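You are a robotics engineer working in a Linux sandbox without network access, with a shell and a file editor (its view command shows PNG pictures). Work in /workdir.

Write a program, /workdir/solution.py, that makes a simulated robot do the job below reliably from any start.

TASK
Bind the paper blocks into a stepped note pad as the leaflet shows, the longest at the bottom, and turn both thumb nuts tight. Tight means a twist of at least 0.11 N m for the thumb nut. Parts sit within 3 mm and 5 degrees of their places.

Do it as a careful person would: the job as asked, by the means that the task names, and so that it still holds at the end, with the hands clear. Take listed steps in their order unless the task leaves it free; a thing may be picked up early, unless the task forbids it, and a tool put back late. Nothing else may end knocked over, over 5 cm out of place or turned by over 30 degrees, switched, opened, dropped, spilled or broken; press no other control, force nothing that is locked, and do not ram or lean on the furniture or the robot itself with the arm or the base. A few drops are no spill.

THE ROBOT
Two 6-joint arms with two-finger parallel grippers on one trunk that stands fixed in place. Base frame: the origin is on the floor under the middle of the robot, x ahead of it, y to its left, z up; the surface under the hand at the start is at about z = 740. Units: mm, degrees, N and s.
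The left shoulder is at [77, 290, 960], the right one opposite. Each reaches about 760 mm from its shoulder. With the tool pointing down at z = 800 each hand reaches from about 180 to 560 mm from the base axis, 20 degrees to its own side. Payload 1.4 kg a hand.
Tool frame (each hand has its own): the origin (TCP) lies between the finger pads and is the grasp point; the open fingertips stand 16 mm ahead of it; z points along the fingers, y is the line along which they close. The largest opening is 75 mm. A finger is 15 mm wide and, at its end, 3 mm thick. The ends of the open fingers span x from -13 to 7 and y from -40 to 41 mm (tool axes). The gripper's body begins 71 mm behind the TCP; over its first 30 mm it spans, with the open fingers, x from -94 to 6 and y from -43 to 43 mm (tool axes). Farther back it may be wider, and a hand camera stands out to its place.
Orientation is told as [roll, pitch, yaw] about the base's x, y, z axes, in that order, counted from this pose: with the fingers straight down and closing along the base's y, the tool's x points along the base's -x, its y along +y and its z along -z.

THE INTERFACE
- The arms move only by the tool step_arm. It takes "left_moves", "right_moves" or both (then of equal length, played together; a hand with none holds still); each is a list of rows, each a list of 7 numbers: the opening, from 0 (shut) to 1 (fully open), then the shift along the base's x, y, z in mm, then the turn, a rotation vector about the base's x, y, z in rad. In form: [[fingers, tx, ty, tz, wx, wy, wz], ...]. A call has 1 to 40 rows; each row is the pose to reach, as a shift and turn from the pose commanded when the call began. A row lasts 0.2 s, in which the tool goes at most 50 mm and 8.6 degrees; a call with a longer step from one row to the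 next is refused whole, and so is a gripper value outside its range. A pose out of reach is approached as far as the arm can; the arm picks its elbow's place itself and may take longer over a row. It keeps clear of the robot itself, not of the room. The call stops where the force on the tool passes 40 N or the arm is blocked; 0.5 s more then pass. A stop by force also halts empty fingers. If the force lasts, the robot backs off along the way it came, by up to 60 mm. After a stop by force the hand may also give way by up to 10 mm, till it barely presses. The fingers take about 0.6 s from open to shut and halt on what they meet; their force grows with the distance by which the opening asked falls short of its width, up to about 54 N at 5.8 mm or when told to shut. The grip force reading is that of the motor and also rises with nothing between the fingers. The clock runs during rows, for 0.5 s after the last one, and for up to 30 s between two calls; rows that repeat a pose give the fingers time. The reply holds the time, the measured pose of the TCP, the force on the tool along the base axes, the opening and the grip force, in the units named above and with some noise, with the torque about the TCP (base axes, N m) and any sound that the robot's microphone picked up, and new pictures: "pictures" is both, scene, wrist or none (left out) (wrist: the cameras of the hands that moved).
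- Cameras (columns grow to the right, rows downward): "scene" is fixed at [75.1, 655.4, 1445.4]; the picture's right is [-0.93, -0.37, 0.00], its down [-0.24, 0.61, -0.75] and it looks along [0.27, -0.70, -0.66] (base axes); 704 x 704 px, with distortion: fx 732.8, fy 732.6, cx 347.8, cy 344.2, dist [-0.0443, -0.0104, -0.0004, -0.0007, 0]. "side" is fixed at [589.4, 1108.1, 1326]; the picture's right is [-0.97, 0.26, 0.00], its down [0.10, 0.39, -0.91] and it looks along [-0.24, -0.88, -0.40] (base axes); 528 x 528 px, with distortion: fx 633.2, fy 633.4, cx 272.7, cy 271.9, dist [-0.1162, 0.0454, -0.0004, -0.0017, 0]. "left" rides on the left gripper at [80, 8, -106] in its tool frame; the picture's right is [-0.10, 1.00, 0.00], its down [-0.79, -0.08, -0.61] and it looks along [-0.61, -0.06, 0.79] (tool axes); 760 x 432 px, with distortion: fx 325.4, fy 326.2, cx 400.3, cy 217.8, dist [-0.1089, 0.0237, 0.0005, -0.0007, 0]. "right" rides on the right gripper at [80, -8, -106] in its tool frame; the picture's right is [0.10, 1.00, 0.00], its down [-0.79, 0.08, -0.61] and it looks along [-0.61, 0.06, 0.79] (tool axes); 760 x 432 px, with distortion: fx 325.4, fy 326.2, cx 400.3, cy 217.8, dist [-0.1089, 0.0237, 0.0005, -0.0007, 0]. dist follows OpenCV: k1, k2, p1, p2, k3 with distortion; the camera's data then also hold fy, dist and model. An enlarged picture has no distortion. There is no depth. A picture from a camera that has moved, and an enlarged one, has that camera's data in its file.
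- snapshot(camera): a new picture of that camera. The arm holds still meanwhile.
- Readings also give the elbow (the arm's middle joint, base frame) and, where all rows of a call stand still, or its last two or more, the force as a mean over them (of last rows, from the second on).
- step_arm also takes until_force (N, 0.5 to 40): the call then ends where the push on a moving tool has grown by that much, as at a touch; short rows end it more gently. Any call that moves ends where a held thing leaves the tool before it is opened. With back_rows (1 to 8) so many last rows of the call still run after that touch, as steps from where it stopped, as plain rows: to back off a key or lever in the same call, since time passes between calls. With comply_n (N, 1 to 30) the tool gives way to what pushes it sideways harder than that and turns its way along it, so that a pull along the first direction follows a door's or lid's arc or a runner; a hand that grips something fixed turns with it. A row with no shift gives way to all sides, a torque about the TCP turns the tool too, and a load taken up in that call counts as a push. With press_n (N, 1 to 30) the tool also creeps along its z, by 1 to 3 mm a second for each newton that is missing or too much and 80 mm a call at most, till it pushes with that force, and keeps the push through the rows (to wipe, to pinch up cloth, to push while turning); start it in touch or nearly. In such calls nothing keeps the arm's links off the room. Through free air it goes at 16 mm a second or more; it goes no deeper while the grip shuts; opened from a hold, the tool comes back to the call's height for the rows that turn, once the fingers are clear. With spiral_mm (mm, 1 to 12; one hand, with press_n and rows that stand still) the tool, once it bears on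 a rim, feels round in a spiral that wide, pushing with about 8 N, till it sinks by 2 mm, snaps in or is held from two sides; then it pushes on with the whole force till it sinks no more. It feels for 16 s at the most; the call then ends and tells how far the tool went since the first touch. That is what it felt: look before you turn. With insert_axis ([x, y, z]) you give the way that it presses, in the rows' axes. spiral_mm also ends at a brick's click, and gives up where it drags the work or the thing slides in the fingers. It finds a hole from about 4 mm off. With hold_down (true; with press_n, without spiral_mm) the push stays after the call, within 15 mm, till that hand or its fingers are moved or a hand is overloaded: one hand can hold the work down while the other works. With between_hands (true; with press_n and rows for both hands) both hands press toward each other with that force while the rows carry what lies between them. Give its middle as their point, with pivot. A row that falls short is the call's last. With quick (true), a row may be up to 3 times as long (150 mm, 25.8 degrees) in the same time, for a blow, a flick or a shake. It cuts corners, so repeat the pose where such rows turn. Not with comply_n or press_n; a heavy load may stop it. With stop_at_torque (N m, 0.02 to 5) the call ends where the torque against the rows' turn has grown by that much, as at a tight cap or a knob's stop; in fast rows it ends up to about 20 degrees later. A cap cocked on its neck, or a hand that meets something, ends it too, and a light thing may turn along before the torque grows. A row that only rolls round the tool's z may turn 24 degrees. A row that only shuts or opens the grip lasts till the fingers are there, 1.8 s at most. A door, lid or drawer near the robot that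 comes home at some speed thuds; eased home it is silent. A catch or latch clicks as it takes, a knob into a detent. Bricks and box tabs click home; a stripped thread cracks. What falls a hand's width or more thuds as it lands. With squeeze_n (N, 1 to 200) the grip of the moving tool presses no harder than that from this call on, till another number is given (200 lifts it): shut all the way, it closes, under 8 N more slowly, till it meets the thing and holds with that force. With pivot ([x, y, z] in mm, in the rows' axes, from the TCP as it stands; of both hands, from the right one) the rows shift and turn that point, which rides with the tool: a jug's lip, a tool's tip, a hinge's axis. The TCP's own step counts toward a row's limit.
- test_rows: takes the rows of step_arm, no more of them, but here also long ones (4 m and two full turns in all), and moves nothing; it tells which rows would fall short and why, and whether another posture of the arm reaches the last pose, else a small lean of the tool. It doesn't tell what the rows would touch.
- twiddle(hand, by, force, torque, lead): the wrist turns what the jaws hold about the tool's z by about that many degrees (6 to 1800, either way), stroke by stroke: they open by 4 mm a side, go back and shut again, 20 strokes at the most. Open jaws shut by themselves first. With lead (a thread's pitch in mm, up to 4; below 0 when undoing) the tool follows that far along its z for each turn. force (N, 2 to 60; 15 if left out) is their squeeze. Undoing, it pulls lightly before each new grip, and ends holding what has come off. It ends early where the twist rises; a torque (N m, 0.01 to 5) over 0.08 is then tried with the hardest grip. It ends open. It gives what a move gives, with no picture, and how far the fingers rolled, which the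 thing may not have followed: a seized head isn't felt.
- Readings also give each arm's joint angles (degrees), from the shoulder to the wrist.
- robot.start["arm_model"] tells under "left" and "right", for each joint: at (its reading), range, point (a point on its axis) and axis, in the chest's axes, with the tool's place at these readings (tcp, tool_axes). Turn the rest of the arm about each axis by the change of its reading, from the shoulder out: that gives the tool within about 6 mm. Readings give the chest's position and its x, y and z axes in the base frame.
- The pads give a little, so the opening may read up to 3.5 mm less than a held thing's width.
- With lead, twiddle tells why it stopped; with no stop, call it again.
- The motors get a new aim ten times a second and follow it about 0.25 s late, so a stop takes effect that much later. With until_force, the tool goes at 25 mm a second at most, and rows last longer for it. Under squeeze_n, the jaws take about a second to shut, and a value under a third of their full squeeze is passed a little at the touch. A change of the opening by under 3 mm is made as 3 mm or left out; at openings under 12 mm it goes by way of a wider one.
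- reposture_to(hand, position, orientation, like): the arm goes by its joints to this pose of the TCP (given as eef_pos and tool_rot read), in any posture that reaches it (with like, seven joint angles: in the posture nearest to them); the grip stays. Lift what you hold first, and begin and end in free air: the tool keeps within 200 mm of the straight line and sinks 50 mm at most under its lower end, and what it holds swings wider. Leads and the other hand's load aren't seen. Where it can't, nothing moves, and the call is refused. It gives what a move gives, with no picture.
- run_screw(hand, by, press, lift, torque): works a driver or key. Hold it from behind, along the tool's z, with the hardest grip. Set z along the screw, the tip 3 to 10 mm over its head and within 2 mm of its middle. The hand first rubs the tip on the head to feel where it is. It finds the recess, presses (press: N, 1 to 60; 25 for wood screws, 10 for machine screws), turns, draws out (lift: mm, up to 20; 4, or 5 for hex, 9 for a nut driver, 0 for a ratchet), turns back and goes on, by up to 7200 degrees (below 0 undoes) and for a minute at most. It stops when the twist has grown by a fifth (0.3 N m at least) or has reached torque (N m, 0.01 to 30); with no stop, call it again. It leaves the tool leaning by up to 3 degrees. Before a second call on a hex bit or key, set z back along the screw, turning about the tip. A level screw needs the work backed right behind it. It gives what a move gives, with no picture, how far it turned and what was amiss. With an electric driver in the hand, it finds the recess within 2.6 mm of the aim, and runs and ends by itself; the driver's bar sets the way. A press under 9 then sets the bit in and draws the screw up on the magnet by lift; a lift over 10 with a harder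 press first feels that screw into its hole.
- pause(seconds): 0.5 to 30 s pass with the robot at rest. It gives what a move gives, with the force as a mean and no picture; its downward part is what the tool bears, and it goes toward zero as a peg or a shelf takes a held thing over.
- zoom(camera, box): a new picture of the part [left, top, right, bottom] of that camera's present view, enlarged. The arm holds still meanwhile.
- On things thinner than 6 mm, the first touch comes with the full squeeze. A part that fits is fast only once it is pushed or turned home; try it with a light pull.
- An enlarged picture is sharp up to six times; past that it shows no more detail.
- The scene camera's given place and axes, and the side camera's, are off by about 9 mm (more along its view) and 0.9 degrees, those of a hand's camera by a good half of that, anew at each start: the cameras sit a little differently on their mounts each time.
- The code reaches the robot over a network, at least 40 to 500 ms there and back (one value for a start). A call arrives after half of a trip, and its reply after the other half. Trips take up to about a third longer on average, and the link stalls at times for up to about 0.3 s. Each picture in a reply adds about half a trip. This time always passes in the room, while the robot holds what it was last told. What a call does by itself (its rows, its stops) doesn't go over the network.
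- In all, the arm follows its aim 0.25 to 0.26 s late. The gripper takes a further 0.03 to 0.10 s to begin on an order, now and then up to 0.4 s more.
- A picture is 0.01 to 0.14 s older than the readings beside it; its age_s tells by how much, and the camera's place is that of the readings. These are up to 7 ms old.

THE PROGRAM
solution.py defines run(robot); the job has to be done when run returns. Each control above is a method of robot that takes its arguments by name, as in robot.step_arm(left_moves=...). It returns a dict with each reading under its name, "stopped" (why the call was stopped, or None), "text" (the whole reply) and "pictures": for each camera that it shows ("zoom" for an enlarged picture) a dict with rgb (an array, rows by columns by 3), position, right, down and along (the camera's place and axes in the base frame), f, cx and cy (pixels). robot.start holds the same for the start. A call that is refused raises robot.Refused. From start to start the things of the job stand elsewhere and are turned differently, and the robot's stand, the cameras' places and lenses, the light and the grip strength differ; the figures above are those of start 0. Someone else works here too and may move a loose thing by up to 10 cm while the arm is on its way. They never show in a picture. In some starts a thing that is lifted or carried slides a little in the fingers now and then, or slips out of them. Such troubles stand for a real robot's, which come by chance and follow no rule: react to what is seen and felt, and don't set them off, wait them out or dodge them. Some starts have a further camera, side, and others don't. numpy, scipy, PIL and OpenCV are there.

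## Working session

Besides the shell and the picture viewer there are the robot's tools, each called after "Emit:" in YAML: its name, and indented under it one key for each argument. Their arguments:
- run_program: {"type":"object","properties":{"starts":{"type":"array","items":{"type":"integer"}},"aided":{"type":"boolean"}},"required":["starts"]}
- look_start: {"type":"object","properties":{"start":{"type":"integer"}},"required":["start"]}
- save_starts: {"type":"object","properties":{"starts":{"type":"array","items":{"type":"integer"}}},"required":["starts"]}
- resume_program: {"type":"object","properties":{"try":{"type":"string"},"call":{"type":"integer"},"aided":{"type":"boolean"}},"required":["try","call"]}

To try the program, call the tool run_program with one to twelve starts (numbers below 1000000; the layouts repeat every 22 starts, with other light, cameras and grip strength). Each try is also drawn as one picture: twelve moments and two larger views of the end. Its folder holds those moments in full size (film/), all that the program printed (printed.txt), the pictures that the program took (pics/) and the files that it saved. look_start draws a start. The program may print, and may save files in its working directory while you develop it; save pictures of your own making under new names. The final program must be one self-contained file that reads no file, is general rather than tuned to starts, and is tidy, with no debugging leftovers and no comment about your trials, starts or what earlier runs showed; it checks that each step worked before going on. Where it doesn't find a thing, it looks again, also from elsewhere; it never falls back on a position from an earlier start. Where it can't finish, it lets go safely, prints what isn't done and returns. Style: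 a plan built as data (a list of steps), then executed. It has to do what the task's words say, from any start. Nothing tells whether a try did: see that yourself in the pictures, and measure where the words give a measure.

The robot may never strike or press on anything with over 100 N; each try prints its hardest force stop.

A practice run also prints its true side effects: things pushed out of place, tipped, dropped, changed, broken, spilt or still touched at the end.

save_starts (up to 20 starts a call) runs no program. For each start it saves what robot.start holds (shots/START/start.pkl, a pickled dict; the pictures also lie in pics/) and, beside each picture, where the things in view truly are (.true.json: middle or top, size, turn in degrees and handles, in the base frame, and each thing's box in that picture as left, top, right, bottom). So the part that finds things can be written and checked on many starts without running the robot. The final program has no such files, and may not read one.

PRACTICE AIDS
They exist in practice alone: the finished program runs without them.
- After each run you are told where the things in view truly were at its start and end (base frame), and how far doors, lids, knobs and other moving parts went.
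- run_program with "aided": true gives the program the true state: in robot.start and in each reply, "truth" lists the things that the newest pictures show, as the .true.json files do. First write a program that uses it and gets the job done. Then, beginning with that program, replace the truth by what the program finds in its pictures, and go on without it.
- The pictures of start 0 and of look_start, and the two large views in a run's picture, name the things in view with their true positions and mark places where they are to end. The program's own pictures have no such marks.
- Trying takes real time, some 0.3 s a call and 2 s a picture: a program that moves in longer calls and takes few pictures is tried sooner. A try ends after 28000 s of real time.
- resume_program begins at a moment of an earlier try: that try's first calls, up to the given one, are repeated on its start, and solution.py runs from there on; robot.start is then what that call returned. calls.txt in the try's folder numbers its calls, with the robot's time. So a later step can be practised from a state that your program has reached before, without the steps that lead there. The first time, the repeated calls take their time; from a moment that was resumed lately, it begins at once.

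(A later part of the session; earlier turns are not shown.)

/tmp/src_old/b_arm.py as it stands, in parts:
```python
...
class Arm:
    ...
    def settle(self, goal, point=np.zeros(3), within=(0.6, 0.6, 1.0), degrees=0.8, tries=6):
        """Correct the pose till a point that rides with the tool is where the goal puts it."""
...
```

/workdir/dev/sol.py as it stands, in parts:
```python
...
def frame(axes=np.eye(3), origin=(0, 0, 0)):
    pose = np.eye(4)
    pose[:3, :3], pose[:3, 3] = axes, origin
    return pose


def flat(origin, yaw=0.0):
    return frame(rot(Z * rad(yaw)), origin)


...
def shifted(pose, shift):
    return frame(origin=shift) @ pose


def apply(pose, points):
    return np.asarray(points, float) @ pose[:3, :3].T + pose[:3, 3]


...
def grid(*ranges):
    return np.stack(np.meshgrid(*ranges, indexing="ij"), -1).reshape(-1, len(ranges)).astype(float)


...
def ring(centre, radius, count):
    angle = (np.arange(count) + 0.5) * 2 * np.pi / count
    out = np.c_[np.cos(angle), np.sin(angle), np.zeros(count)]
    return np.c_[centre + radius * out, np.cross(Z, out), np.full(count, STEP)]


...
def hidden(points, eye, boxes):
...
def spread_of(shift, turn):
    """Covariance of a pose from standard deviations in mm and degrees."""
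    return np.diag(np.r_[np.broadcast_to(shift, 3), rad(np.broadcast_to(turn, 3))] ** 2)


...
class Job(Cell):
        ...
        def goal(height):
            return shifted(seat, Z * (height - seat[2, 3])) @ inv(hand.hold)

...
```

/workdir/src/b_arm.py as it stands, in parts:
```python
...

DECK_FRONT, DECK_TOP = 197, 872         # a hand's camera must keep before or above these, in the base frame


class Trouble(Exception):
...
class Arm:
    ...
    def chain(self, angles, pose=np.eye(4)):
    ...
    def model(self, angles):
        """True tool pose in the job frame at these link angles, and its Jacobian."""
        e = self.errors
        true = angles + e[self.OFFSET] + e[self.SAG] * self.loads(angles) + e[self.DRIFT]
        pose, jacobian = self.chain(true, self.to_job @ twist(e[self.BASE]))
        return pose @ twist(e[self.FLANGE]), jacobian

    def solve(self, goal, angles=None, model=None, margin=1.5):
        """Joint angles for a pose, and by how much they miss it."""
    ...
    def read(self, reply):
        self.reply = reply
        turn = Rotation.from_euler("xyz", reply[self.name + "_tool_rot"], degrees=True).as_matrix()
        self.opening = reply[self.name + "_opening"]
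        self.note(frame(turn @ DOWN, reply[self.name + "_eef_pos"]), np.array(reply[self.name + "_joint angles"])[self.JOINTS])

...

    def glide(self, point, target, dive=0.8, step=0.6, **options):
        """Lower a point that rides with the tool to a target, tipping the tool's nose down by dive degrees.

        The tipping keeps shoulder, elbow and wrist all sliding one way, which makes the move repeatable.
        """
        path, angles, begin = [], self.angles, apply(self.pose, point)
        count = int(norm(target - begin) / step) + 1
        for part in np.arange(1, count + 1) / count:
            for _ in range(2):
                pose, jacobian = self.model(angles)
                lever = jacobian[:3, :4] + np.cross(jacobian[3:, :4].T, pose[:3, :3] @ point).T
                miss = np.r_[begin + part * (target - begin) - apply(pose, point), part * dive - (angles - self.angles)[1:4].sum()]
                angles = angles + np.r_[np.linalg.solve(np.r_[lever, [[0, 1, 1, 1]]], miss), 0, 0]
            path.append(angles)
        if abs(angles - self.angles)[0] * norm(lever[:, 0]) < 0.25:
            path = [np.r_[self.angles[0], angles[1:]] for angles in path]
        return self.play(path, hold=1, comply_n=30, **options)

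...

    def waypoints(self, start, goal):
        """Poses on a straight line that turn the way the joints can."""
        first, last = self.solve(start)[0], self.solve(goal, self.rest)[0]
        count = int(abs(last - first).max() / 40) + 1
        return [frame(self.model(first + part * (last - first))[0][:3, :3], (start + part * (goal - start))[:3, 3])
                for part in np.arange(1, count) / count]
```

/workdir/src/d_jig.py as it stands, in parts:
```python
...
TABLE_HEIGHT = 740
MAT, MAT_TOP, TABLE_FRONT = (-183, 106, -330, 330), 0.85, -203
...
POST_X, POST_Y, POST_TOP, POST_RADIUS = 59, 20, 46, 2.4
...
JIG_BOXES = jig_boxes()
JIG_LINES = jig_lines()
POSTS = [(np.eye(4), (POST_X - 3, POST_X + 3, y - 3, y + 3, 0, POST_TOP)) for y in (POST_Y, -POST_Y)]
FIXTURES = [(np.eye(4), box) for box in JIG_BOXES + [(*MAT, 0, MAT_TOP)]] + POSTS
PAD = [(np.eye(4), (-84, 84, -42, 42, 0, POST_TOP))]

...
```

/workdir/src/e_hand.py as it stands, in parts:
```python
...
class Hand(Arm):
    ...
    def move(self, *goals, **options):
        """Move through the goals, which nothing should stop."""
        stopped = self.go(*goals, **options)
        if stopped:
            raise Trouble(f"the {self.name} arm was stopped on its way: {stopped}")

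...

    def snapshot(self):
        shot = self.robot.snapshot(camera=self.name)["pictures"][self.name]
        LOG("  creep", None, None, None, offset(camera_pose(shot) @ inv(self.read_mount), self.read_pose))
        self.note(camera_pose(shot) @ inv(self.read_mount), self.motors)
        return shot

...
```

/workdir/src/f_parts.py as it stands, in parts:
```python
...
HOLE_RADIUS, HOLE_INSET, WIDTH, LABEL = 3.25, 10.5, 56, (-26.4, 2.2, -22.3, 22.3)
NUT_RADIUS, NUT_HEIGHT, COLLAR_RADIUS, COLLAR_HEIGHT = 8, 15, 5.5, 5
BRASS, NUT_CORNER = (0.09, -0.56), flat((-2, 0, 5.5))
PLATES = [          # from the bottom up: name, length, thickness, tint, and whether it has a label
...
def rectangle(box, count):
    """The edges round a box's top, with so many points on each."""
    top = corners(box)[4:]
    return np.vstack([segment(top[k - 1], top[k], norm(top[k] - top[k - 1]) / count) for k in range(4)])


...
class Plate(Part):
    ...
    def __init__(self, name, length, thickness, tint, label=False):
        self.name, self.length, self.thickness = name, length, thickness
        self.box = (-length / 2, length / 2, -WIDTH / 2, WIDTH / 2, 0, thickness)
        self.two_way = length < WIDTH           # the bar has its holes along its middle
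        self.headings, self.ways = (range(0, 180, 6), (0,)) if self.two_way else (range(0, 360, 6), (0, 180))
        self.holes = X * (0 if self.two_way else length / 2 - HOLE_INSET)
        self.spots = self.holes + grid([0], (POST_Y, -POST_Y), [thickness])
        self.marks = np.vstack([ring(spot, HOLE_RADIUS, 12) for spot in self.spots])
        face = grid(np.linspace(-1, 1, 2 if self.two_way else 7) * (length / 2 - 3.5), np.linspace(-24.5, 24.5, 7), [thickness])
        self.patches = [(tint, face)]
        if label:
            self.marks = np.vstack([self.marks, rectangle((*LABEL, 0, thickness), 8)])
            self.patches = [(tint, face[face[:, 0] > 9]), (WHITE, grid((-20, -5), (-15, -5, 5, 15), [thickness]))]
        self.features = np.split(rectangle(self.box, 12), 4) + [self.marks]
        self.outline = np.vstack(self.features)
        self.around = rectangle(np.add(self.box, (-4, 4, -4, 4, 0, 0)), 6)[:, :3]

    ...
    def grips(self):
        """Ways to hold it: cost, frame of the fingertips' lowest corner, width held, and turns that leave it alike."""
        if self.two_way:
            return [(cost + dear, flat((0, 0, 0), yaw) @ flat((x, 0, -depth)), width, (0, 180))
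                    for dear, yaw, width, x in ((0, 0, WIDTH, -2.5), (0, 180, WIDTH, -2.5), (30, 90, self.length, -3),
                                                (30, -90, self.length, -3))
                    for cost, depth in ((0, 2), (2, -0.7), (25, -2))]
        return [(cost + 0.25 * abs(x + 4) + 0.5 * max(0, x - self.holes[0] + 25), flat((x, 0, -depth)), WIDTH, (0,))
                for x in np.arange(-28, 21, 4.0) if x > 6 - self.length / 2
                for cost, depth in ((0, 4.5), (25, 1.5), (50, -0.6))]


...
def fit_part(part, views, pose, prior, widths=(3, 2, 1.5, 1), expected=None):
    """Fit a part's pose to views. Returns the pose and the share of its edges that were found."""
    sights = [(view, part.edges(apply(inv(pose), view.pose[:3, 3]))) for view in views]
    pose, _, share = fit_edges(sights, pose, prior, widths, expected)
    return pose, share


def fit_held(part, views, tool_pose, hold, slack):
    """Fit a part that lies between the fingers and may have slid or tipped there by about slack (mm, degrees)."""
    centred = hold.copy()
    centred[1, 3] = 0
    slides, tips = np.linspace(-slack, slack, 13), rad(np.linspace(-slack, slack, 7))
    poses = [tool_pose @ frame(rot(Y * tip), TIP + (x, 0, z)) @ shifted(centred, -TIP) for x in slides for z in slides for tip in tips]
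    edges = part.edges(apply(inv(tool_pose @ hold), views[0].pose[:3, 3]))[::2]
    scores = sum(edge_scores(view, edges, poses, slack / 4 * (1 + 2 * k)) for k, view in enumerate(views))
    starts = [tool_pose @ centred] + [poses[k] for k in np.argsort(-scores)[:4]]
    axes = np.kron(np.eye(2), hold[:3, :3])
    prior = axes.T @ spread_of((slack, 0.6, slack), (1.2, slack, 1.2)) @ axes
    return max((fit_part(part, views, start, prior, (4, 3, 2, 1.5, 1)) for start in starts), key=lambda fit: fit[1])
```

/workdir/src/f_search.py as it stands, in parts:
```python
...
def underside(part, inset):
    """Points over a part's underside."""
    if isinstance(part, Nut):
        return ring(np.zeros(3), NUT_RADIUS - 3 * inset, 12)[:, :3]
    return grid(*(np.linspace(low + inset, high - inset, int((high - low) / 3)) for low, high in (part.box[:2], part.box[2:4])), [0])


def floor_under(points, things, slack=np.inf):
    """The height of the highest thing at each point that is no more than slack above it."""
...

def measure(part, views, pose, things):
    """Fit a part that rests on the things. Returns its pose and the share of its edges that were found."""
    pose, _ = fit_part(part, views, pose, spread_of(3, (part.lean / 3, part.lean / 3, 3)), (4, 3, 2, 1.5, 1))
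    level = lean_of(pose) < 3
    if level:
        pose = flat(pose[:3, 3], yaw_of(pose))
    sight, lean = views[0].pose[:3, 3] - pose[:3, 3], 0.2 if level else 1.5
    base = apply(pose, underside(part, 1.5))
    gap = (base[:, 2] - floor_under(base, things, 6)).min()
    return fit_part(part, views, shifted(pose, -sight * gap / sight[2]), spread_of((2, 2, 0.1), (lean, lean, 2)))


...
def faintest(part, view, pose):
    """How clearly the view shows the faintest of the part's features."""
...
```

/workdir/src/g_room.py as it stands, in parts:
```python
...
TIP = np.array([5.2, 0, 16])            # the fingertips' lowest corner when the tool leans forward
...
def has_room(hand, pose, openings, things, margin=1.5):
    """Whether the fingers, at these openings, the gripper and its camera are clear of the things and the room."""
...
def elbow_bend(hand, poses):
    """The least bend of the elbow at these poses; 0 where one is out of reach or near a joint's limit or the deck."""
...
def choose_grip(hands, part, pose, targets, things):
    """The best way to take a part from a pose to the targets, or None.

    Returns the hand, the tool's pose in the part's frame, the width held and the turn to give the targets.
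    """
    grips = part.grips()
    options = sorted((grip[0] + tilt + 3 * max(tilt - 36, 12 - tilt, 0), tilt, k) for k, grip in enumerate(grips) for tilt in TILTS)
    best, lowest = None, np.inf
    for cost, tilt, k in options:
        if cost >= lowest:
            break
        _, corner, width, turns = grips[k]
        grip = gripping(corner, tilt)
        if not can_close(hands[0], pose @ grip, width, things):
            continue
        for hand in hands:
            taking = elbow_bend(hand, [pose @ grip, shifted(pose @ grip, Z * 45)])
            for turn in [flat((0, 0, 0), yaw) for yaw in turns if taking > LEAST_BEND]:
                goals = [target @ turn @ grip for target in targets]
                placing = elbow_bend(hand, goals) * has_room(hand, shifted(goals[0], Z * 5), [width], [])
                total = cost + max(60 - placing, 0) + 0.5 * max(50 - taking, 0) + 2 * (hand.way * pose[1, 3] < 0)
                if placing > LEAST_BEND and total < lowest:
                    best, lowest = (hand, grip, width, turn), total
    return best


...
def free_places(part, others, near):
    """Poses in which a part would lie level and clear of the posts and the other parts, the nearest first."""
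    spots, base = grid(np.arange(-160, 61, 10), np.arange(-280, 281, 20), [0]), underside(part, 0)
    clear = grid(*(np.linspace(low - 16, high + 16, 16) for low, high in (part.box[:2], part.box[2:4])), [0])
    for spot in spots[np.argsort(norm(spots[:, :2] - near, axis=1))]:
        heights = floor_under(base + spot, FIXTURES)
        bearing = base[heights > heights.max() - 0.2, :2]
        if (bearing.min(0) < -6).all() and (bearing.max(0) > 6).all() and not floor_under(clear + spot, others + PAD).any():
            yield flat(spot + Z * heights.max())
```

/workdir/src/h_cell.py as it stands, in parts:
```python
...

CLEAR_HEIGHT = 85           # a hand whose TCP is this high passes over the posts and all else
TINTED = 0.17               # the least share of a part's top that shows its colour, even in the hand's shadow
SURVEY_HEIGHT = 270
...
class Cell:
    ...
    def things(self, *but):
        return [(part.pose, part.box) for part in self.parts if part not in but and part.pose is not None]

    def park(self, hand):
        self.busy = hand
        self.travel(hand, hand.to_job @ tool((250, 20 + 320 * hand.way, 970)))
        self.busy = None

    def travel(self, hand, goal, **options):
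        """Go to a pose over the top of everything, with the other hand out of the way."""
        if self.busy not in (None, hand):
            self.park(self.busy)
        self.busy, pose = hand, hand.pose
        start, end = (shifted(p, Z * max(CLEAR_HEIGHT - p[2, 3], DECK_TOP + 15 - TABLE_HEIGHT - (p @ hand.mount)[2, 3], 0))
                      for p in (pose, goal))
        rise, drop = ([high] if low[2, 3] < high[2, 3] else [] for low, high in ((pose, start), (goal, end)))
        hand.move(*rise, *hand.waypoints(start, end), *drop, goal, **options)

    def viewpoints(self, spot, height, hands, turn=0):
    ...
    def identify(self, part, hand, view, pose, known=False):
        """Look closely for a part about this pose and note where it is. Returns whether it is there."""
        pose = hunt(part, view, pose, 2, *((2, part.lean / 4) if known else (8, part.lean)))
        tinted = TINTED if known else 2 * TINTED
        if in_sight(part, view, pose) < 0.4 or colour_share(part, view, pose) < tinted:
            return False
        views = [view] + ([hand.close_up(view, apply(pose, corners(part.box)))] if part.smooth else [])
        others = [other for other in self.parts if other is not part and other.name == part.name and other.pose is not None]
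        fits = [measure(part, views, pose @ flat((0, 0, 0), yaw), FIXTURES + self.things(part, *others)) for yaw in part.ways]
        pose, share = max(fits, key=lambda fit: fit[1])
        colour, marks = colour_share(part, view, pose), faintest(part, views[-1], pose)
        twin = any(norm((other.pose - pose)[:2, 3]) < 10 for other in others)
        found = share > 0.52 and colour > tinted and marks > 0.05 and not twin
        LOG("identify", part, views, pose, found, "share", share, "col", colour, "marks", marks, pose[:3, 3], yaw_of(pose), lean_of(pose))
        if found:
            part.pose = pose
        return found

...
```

```bash
cd /workdir; cp -r src /tmp/src_038; python3 - <<'E'
import re
def sub(f,a,b,n=1):
    s=open('src/'+f).read(); assert s.count(a)>=1,(f,a); assert n!=1 or s.count(a)==1,(f,a,s.count(a)); open('src/'+f,'w').write(s.replace(a,b))

# --- arm
sub('b_arm.py','''DECK_FRONT, DECK_TOP = 197, 872         # a hand's camera must keep before or above these, in the base frame
''','''DECK_FRONT, DECK_TOP = 197, 872         # a hand's camera must keep before or above these, in the base frame
CLEAR_HEIGHT = 85                       # a hand whose TCP is this high passes over the posts and all else
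''')
sub('b_arm.py','''    def waypoints(self, start, goal):
        """Poses on a straight line that turn the way the joints can."""
        first, last = self.solve(start)[0], self.solve(goal, self.rest)[0]
        count = int(abs(last - first).max() / 40) + 1
        return [frame(self.model(first + part * (last - first))[0][:3, :3], (start + part * (goal - start))[:3, 3])
                for part in np.arange(1, count) / count]
''','''    def lifted(self, pose):
        """The pose, raised till the hand passes over the work and its camera over the deck."""
        x, _, z = apply(self.chain(self.solve(pose, self.rest)[0])[0], self.read_mount[:3, 3])
        return shifted(pose, Z * max(CLEAR_HEIGHT - pose[2, 3], DECK_TOP + 15 - z - max(x - DECK_FRONT - 30, 0), 0))

    def route(self, goal):
        """Poses that lead up, straight across, turning the way the joints can, and down to the goal."""
        start, end = self.lifted(self.pose), self.lifted(goal)
        first, last = self.solve(start)[0], self.solve(end, self.rest)[0]
        count = int(max(abs(last - first).max() / 40, norm((end - start)[:3, 3]) / 80)) + 1
        across = [self.lifted(frame(self.model(first + part * (last - first))[0][:3, :3], (start + part * (end - start))[:3, 3]))
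                  for part in np.arange(1, count) / count]
        rise, drop = ([high] if low[2, 3] < high[2, 3] else [] for low, high in ((self.pose, start), (goal, end)))
        return rise + across + drop + [goal]
''')
sub('b_arm.py','''    def glide(self''','''    def settle(self):
        """Wait till the arm has stopped swaying."""
        for _ in range(4):
            before = self.read_pose
            self.read(self.robot.pause(seconds=0.5))
            if norm((self.read_pose - before)[:3, 3]) < 0.3:
                return

    def glide(self''')
sub('h_cell.py','''CLEAR_HEIGHT = 85           # a hand whose TCP is this high passes over the posts and all else
''','')
sub('h_cell.py','''        self.busy, pose = hand, hand.pose
        start, end = (shifted(p, Z * max(CLEAR_HEIGHT - p[2, 3], DECK_TOP + 15 - TABLE_HEIGHT - (p @ hand.mount)[2, 3], 0))
                      for p in (pose, goal))
        rise, drop = ([high] if low[2, 3] < high[2, 3] else [] for low, high in ((pose, start), (goal, end)))
        hand.move(*rise, *hand.waypoints(start, end), *drop, goal, **options)
''','''        self.busy = hand
        hand.move(*hand.route(goal), **options)
''')
sub('e_hand.py','''    def snapshot(self):
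''','''    def snapshot(self):
        self.settle()
''')
# --- parts
sub('f_parts.py','''        self.marks = np.vstack([ring(spot, HOLE_RADIUS, 12) for spot in self.spots])
''','''        self.marks = np.vstack([ring(spot, HOLE_RADIUS, 64 if self.two_way else 12) for spot in self.spots])
''')
sub('f_parts.py','''self.features = np.split(rectangle(self.box, 12), 4) + [self.marks]''','''self.features = np.split(rectangle(self.box, 12), 4) + [self.marks[::5 if self.two_way else 1]]''')
sub('f_parts.py','''        return [(cost + 0.25 * abs(x + 4) + 0.5 * max(0, x - self.holes[0] + 25), flat((x, 0, -depth)), WIDTH, (0,))
                for x in np.arange(-28, 21, 4.0) if x > 6 - self.length / 2
                for cost, depth in ((0, 4.5), (25, 1.5), (50, -0.6))]
''','''        depths = ((0, 4.5), (25, 1.5), (50, -0.6))
        square = [(cost + 0.25 * abs(x + 4) + 0.5 * max(0, x - self.holes[0] + 25), flat((x, 0, -depth)), WIDTH, (0,))
                  for x in np.arange(-28, 21, 4.0) if x > 6 - self.length / 2 for cost, depth in depths]
        backward = [(cost + 60, flat((x, 0, -depth), 180), WIDTH, (0,)) for x in (-10, 4, 18) for cost, depth in depths]
        askew = [(90, flat((6 - self.length / 2, 0, -4.5), 12 * way) @ frame(rot(X * rad(6 * way))), WIDTH + 3, (0,)) for way in (1, -1)]
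        return square + backward + askew
''')
sub('f_parts.py','''    centred = hold.copy()
    centred[1, 3] = 0
''','')
sub('f_parts.py','shifted(centred, -TIP)','shifted(hold, -TIP)')
sub('f_parts.py','[tool_pose @ centred]','[tool_pose @ hold]')
# --- search
sub('f_search.py','''def measure(part, views, pose, things):
    """Fit a part that rests on the things. Returns its pose and the share of its edges that were found."""''','''def rested(part, pose, eye, things):
    """The pose, slid along the line of sight to the nearest place where the part rests on the jig or the things."""
    shifts = np.outer(np.arange(-15, 15, 0.2), (eye - pose[:3, 3]) / (eye[2] - pose[2, 3]))
    points = (apply(pose, underside(part, 1.5)) + shifts[:, None]).reshape(-1, 3)
    gaps = points[:, 2] - np.maximum(floor_under(points, SURFACES), floor_under(points, things, 6))
    return shifted(pose, shifts[np.argmin(abs(gaps.reshape(len(shifts), -1).min(1)) + 0.2 * abs(shifts[:, 2]))])


def measure(part, views, pose, things):
    """Fit a part that rests on the jig or the things. Returns its pose and the share of its edges that were found."""''')
sub('f_search.py','''    sight, lean = views[0].pose[:3, 3] - pose[:3, 3], 0.2 if level else 1.5
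    base = apply(pose, underside(part, 1.5))
    gap = (base[:, 2] - floor_under(base, things, 6)).min()
    return fit_part(part, views, shifted(pose, -sight * gap / sight[2]), spread_of((2, 2, 0.1), (lean, lean, 2)))
''','''    lean = 0.2 if level else 1.5
    return fit_part(part, views, rested(part, pose, views[0].pose[:3, 3], things), spread_of((2, 2, 0.1), (lean, lean, 2)))
''')
sub('d_jig.py','''POSTS = [(np.eye(4), (POST_X - 3, POST_X + 3, y - 3, y + 3, 0, POST_TOP)) for y in (POST_Y, -POST_Y)]
FIXTURES = [(np.eye(4), box) for box in JIG_BOXES + [(*MAT, 0, MAT_TOP)]] + POSTS
''','''SURFACES = [(np.eye(4), box) for box in JIG_BOXES + [(*MAT, 0, MAT_TOP)]]
FIXTURES = SURFACES + [(np.eye(4), (POST_X - 3, POST_X + 3, y - 3, y + 3, 0, POST_TOP)) for y in (POST_Y, -POST_Y)]
''')
sub('h_cell.py','''        fits = [measure(part, views, pose @ flat((0, 0, 0), yaw), FIXTURES + self.things(part, *others)) for yaw in part.ways]
        pose, share = max(fits, key=lambda fit: fit[1])
''','''        fits = [measure(part, views, pose @ flat((0, 0, 0), yaw), self.things(part, *others)) for yaw in part.ways[:2 - known]]
        pose, share = max(fits, key=lambda fit: fit[1] + faintest(part, views[-1], fit[0]))
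''')
sub('h_cell.py','''        twin = any(norm((other.pose - pose)[:2, 3]) < 10 for other in others)
''','''        twin = any(norm((other.pose - pose)[:2, 3]) < 10 for other in others)
        twin |= isinstance(part, Nut) and hidden(apply(pose, [Z * NUT_HEIGHT]), view.pose[:3, 3], NUTS_PLACE)[0]
''')
sub('f_parts.py','''BRASS, NUT_CORNER''','''NUTS_PLACE = (POST_X - 9, POST_X + 9, -POST_Y - 9, POST_Y + 9, 30, POST_TOP + NUT_HEIGHT + 3)
BRASS, NUT_CORNER''')
sub('g_room.py','''                placing = elbow_bend(hand, goals) * has_room(hand, shifted(goals[0], Z * 5), [width], [])
''','''                placing = elbow_bend(hand, goals) * all(has_room(hand, shifted(goal, Z * 5), [width], []) for goal in goals[:1])
''')
sub('g_room.py','''    spots, base = grid(np.arange(-160, 61, 10), np.arange(-280, 281, 20), [0]), underside(part, 0)
    clear = grid(*(np.linspace(low - 16, high + 16, 16) for low, high in (part.box[:2], part.box[2:4])), [0])
    for spot in spots[np.argsort(norm(spots[:, :2] - near, axis=1))]:
        heights = floor_under(base + spot, FIXTURES)
        bearing = base[heights > heights.max() - 0.2, :2]
        if (bearing.min(0) < -6).all() and (bearing.max(0) > 6).all() and not floor_under(clear + spot, others + PAD).any():
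            yield flat(spot + Z * heights.max())
''','''    spots, base = grid(np.arange(-160, 61, 10), np.arange(-280, 281, 20), (0, 30, -30, 60, -60, 90, -90)), underside(part, 0)
    clear = grid(*(np.linspace(low - 16, high + 16, 16) for low, high in (part.box[:2], part.box[2:4])), [0])
    for x, y, yaw in spots[np.argsort(norm(spots[:, :2] - near, axis=1) + 0.5 * abs(spots[:, 2]))]:
        place = flat((x, y, 0), yaw)
        heights = floor_under(apply(place, base), FIXTURES)
        bearing = base[heights > heights.max() - 0.2]
        if (bearing @ ring(np.zeros(3), 1, 12)[:, :3].T).max(0).min() > 6 and not floor_under(apply(place, clear), others + PAD).any():
            yield shifted(place, Z * heights.max())
''')
E
grep -n "POSTS" src/*.py; sed -n 1,60p dev/rp.py
```

```text
from dv import *
rb=Replay(sys.argv[1]); a,b=int(sys.argv[2]),int(sys.argv[3]); full=len(sys.argv)>4
for i,(n,k,r) in enumerate(rb.log[a:b],a):
    if isinstance(r,str): print(i+1,n,'REFUSED',r); continue
    if n!='step_arm': print(i+1,n); continue
    h='left' if 'left_moves' in k else 'right'; rows=k[h+'_moves']
    t=r['text']
    print(i+1,h,len(rows),np.round(rows[-1],2),{a:b for a,b in k.items() if a not in(h+'_moves','pictures')},r[h+'_eef_pos'],r[h+'_tool_rot'],r[h+'_joint angles'],'F',r[h+'_wrist_force'],r['stopped'])
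    if full: print('    ',[l for l in t.split('\n') if not l.startswith(('left_','right_','time','chest'))])
```

```bash
cd /workdir; wc -l src/*.py; cat dev/build.py; cat solution.py; cat src/i_job.py
```

```text
   91 src/a_geom.py
  245 src/b_arm.py
  224 src/c_view.py
  114 src/d_jig.py
  122 src/e_hand.py
  108 src/f_parts.py
  132 src/f_search.py
  102 src/g_room.py
  135 src/h_cell.py
  323 src/i_job.py
 1596 total
import glob,sys
src=''.join(open(f).read() for f in sorted(glob.glob('/workdir/src/[a-z]_*.py')))
open('/workdir/dev/sol.py','w').write(src)
if len(sys.argv)>1: open('/workdir/solution.py','w').write(src)
import sys; sys.path.insert(0,'/workdir/dev')
from dv import *
def run(robot):
    HOOK.update(stop=None,most=6)
    try: sol.run(Rec(robot))
    except Stop: pass


# ---------------------------------------------------------------- the job

ASIDE = (-120, 0)           # where things are put that are in the way
PITCH_PER_DEGREE, RUN_SQUEEZE, FIRM_SQUEEZE = 0.8 / 360, 15, 45


class Job(Cell):
    level = BOARD[5]        # the top of the stack
    last_seen = None        # where the part in work was last known to be

    def take(self, part, hand, grip, width):
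        """Pick a part up with this hold on it. Returns whether it did; if not, where it lies is noted anew."""
        planned = part.pose
        self.travel(hand, shifted(planned @ grip, Z * 40), grip=open_for(width))
        view = self.look(hand)
        if not (view and self.identify(part, hand, view, planned, known=True)):
            self.search([part], planned[:3, 3])
            return False
        goal = part.pose @ grip
        if not can_close(hand, goal, width, FIXTURES + self.things(part), 0.7):
            return False
        hand.move(hand.nose_up(shifted(goal, Z * 16), TIP, 1.8))
        hand.glide(TIP, apply(goal, TIP) + Z * 6, step=1.2)
        for _ in range(3):
            hand.glide(TIP, apply(part.pose @ grip, TIP), step=1.2)
            view = self.look(hand) or hand.view_of(hand.snapshot())
            pose, share = fit_part(part, [view], part.pose, spread_of((1.5, 1.5, 0.3), (0.3, 0.3, 1.5)))
            miss = apply(inv(pose) @ view.pose @ inv(hand.mount), TIP) - apply(grip, TIP)
            LOG("  down", part, [view], pose, share, miss, colour_share(part, view, pose))
            if share < 0.45 or colour_share(part, view, pose) < TINTED:
                self.search([part], planned[:3, 3])
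                return False
            part.pose = pose
            if (abs(miss) < (3, 2.5, 1.2)).all():
                break
        else:
            return False
        hold = inv(hand.pose) @ part.pose
        hand.fingers(0, squeeze_n=part.squeeze)
        hand.part, hand.hold, hand.width, self.last_seen = part, hold, width, part.pose[:3, 3]
        hand.hold[1, 3], part.pose = 0, None
        LOG("grip", part, None, None, hand.name, hand.opening, 180 - lean_of(grip), apply(grip, TIP))
        if not hand.holds():
            hand.let_go()
            self.search([part], planned[:3, 3])
            return False
        hand.move(shifted(hand.pose, Z * 30))
        return True

    def fetch(self, part, targets, hands):
        """Get a part into a hand that can bring it to the targets. Returns the hand and the turn to give the targets."""
        for _ in range(7):
            if part.pose is None:
                self.search([part], self.last_seen)
            loose = [other for other in self.parts if other is not part and not other.mounted and other.pose is not None]
            over = [other for other in loose if lies_on(other, part) and other.pose[2, 3] > part.pose[2, 3] - 8]
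            way = None if over else choose_grip(hands, part, part.pose, targets, FIXTURES + self.things(part))
            if way is None:
                near = [other for other in loose if norm((other.pose - part.pose)[:2, 3]) < 110]
                self.clear_way(part, targets, hands, over + sorted(near, key=lambda other: other.box[1]), bool(over))
            elif self.take(part, *way[:3]):
                return way[0], way[3]
        raise Trouble(f"the {part.name} cannot be picked up")

    def clear_way(self, part, targets, hands, near, covered):
        """Move what hinders the taking of a part, or else that part to where it is easier to take."""
        for other in near:
            if covered or choose_grip(hands, part, part.pose, targets, FIXTURES + self.things(part, other)):
                if self.set_aside(other):
                    return
        if covered or not self.set_aside(part, lambda place: choose_grip(hands, part, place, targets, FIXTURES + self.things(part))):
            raise Trouble(f"there is no way to take the {part.name}")

    def set_aside(self, part, suits=lambda place: True):
        """Move a part to a free place that suits. Returns whether there is one in reach."""
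        places = islice(free_places(part, self.things(), ASIDE), 0, 40, 5)
        for place in places:
            if choose_grip(self.hands, part, part.pose, [place], FIXTURES + self.things(part)) and suits(place):
                LOG("aside", part, None, None, place[:3, 3])
                hand, turn = self.fetch(part, [place], self.hands)
                self.put_down(hand, place @ turn)
                return True
        return False

    def put_down(self, hand, place):
        """Lay what the hand holds down at this place."""
        part = hand.part
        self.travel(hand, shifted(place, Z * 20) @ inv(hand.hold))
        self.inspect(hand, strict=False)
        goal = place @ inv(hand.hold)
        tips = apply(goal, np.vstack([finger(TIP_POINTS[:6], opening, way) for opening in (hand.width, 70) for way in (1, -1)]))
        lift = max((floor_under(tips, FIXTURES) - tips[:, 2]).max() + 1, 0.3)
        hand.move(shifted(goal, Z * (lift + 6)))
        hand.glide(TIP, apply(goal, TIP) + Z * lift, step=1.2, dive=0.3, free=False)
        hand.let_go()
        part.pose = place

    def inspect(self, hand, strict=True):
        """See where the hand is and how its part sits in it. Returns the part's pose."""
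        part, shot, pose = hand.part, hand.snapshot(), hand.pose @ hand.hold
        close = hand.enlarge(hand.view_of(shot), apply(pose, corners((-30, 12, -30, 30, 0, 4)) + part.holes), 25)
        views, share = hand.locate([shot, close], self.things() + [(pose, part.box)])
        tool_pose, fits = views[0].pose @ inv(hand.mount), []
        for slack in (5, 14):
            fits.append(fit_held(part, views, tool_pose, hand.hold, slack))
            if fits[-1][1] > 0.7:
                break
        pose, seen = max(fits, key=lambda fit: fit[1])
        LOG("inspect", part, views, pose, share, seen, "slip", offset(inv(tool_pose @ hand.hold) @ pose, np.eye(4)),
            "at", np.r_[apply(pose, part.holes), rotvec(pose[:3, :3])])
        if seen > 0.55:
            hand.hold = inv(hand.pose) @ pose
        elif strict:
            raise Trouble(f"the {part.name} is not made out between the fingers")
        return pose

    def lower_onto_posts(self, hand, seat, depth):
        """Lower the held part, in line with its seat, till the posts' tips are this deep in its holes."""
        part = hand.part
        spot = apply(seat, part.holes) * (1, 1, 0)

        def goal(height):
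            return shifted(seat, Z * (height - seat[2, 3])) @ inv(hand.hold)

        def glide(height, **options):
            hand.glide(apply(hand.hold, part.holes), spot + Z * (POST_TOP + height), **options)

        self.travel(hand, goal(POST_TOP + 14))
        self.inspect(hand)
        for _ in range(6):
            if not has_room(hand, goal(POST_TOP), [hand.width], []):
                break
            hand.move(hand.nose_up(goal(POST_TOP + 13), apply(hand.hold, part.holes), 1.8))
            glide(7, step=1.2)
            self.inspect(hand)
            glide(2.5)
            glide(-depth - 3, free=False)
            off = apply(self.inspect(hand), part.holes) - spot
            if off[2] < POST_TOP - depth and norm(off[:2]) < 3:
                return
        raise Trouble(f"the {part.name} does not go onto the posts")

    def seated(self, part, seat, hand):
        """Look whether a plate lies on the stack with the posts through its holes."""
        view = self.look(hand) or hand.view_of(hand.snapshot())
        views = [view, hand.close_up(view, apply(seat, corners((-30, 12, -30, 30, 0, 4)) + part.holes), 25)]
        pose, _ = fit_part(part, views, seat, spread_of((1.5, 1.5, 0.2), (0.2, 0.2, 1.5)), (4, 3, 2, 1.5, 1))
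        pose, share = fit_part(part, views, pose, spread_of(1.5, 1.5))
        off, colour = offset(pose, seat), colour_share(part, view, pose)
        LOG("seated", part, views, pose, share, colour, off)
        return share > 0.55 and colour > TINTED and (abs(off) < (2.5, 3, 1.8, *rad((3, 3, 4)))).all()

    def view_pad(self):
        """Bring a hand to where it sees the posts."""
        for hand, pose in self.viewpoints(np.array([POST_X - 15, 0, self.level]), 190, self.hands)[:1]:
            self.travel(hand, pose, grip=75)
            return hand
        raise Trouble("no hand can look at the posts")

    def thread(self, part):
        """Put a plate over the posts and down on the stack."""
        seat = flat(np.array([POST_X, 0, self.level]) - part.holes)
        if part.pose is not None or not self.seated(part, seat, self.view_pad()):
            hand, turn = self.fetch(part, [seat, shifted(seat, Z * (POST_TOP + 12 - self.level))], self.hands)
            self.lower_onto_posts(hand, seat @ turn, 2.2)
            lift = max(1.5 - apply(inv(hand.hold), TIP)[2], 0.5)
            if self.level + lift < apply(hand.pose @ hand.hold, part.holes)[2] - 1.5:
                hand.move(shifted(seat @ turn, Z * lift) @ inv(hand.hold), step=3, free=False)
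            hand.let_go()
            if not self.seated(part, seat, hand):
                raise Trouble(f"the {part.name} does not lie flat on the stack")
        part.pose, part.mounted = seat, True
        self.level += part.thickness

    def stroke_plan(self, post):
        """The hand, its hold on a nut on this post, and the headings between which it can swing."""
        plans = []
        for hand in self.hands:
            middle = hand.heading_to(post)
            for tilt in range(24, 49, 3):
                grip = gripping(NUT_CORNER, tilt)
                for half in (55, 47, 40, 30, 20):
                    poses = [flat(post, middle + part * half) @ grip for part in (-1, 0, 1)]
                    if elbow_bend(hand, poses) > 45 and all(has_room(hand, pose, [28], FIXTURES[:-2]) for pose in poses):
                        plans.append((tilt + max(tilt - 39, 0) - half, hand, grip, (middle + half, middle - half)))
                        break
        if not plans:
            raise Trouble("no hand can turn the nut")
        return min(plans, key=lambda plan: plan[0])[1:]

    def nut_on_post(self, nut, post, hand):
        """Look for the nut on its post. Returns its height over the bar, or None."""
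        view = self.look(hand) or hand.view_of(hand.snapshot())
        views = [view, hand.close_up(view, post + corners((-12, 12, -12, 12, 0, 22)))]
        fits = [fit_part(nut, views, flat(post + Z * height), spread_of((0.7, 0.7, 2), 0.3)) for height in (0, 2, 4, 6)]
        pose, share = max(fits, key=lambda fit: fit[1])
        off = pose[:3, 3] - post
        LOG("nut", nut, views, pose, share, colour_share(nut, view, pose), off)
        if share < 0.55 or norm(off[:2]) > 3:
            return None
        nut.pose = pose
        return off[2]

    def start_nut(self, nut, post):
        """Set a nut on a post and give it its first turn."""
        hand, _, ends = self.stroke_plan(post)
        first, last = np.mean(ends) + 12, np.mean(ends) - 25
        hand, turn = self.fetch(nut, [flat(post, first), flat(post, last), flat(post + Z * 20, first)], [hand])
        hand.hold = hand.hold @ inv(turn)
        self.lower_onto_posts(hand, flat(post, first), 0.7)
        hand.swing(inv(hand.hold), post * (1, 1, 0) + Z * (POST_TOP - 3), last, free=False)
        hand.let_go(30)

    def strokes(self, nut, post):
        """Bring a hand round the nut on a post. Returns functions that tell the nut's height and give it one stroke."""
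        hand, grip, (first, last) = self.stroke_plan(post)
        middle = flat(post, (first + last) / 2) @ grip

        def height():
            found = self.nut_on_post(nut, post, hand)
            if found is None:
                nut.pose, nut.mounted, self.last_seen = None, False, post
                raise Trouble("the thumb nut is not on its post")
            return found

        def stroke(squeeze, torque):
            """Returns the angle turned, and whether the twist grew by this torque."""
            centre = np.r_[post[:2], nut.pose[2, 3]]
            hand.swing(grip, centre, first)
            hand.fingers(0, squeeze_n=squeeze)
            gripped = abs(hand.opening - 2 * NUT_RADIUS) < 3
            stopped = gripped and hand.swing(grip, centre, last, free=False, stop_at_torque=torque)
            turned = first - yaw_of(hand.pose @ inv(grip))
            LOG("stroke", None, None, None, squeeze, torque, hand.opening, turned, hand.reply[hand.name + "_torque"][2],
                apply(hand.pose @ inv(grip), np.zeros(3)) - centre, bool(stopped), hand)
            hand.fingers(open_for(2 * NUT_RADIUS))
            if not gripped or stopped and "torque" not in stopped:
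                raise Trouble(stopped or "the fingers miss the thumb nut")
            nut.pose[2, 3] = max(centre[2] - PITCH_PER_DEGREE * turned, post[2])
            return turned, bool(stopped)

        self.travel(hand, shifted(middle, Z * 35), grip=open_for(2 * NUT_RADIUS))
        above = height()
        hand.move(shifted(middle, Z * (above + 17)))
        hand.move(shifted(middle, Z * height()))
        return height, stroke

    def screw_down(self, nut, side):
        """Start a nut on its post and run it down, with a light grip, till it meets the bar."""
        post = np.array([POST_X, side * POST_Y, self.level])
        if not nut.mounted and (nut.pose is not None or self.nut_on_post(nut, post, self.view_pad()) is None):
            self.start_nut(nut, post)
        nut.mounted = True
        height, stroke = self.strokes(nut, post)
        heights = [height()]
        while heights[-1] > 1:
            if len(heights) > 3 and heights[-1] > heights[-4] - 1:
                raise Trouble("the thumb nut does not run down its post")
            turned = 0
            while turned < min(1, heights[-1] - 0.3) / PITCH_PER_DEGREE:
                turned += max(stroke(RUN_SQUEEZE, 0.4)[0], 30)
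            heights.append(height())

    def tighten(self, nut, side):
        """Turn a nut with a firm grip till it resists, and on till the fingers slip round it."""
        height, stroke = self.strokes(nut, np.array([POST_X, side * POST_Y, self.level]))
        for _ in range(12):
            if stroke(FIRM_SQUEEZE, 0.2)[1]:
                break
        for torque in (0.2, 0.2, 0.45, 0.45, 0.2, 0.13):
            stroke(FIRM_SQUEEZE, torque)
        height()

    def recover(self):
        """After a mishap: lay down whatever is held, and rise."""
        for hand in self.hands:
            if hand.part and hand.holds():
                for place in islice(free_places(hand.part, self.things(), hand.pose[:2, 3] - (60, 0)), 40):
                    place = place @ flat((0, 0, 0), 0 if isinstance(hand.part, Plate) else yaw_of(hand.pose @ hand.hold))
                    if elbow_bend(hand, [place @ inv(hand.hold)]) > LEAST_BEND:
                        self.put_down(hand, place)
                        break
            if hand.part:
                self.last_seen = hand.pose[:3, 3]
                hand.let_go()

    def finish(self):
        for hand in self.hands:
            self.park(hand)


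def make_plan(job):
    """The steps of the job: what each is called, what does it, and with what."""
    plan = [("find the jig", job.find_jig, ()), ("find the parts", job.find_parts, ())]
    plan += [(f"put the {plate.name} on the posts", job.thread, (plate,)) for plate in job.plates]
    nuts = list(zip(("left", "right"), job.nuts, (1, -1)))
    plan += [(f"screw the {name} thumb nut down", job.screw_down, (nut, side)) for name, nut, side in nuts]
    plan += [(f"tighten the {name} thumb nut", job.tighten, (nut, side)) for name, nut, side in nuts[::-1] + nuts[1:]]
    return plan + [("take the hands clear", job.finish, ())]


def execute(job, plan):
    for index, (name, action, arguments) in enumerate(plan):
        STEP_HOOK(job, index, name)
        for _ in range(4):
            try:
                action(*arguments)
                break
            except (Trouble, job.robot.Refused) as trouble:
                print(f"could not {name}: {trouble}")
                job.recover()
        else:
            print("not done:", "; ".join(step[0] for step in plan[index:]))
            job.finish()
            return
    print("done")


def run(robot):
    job = Job(robot)
    execute(job, make_plan(job))
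```

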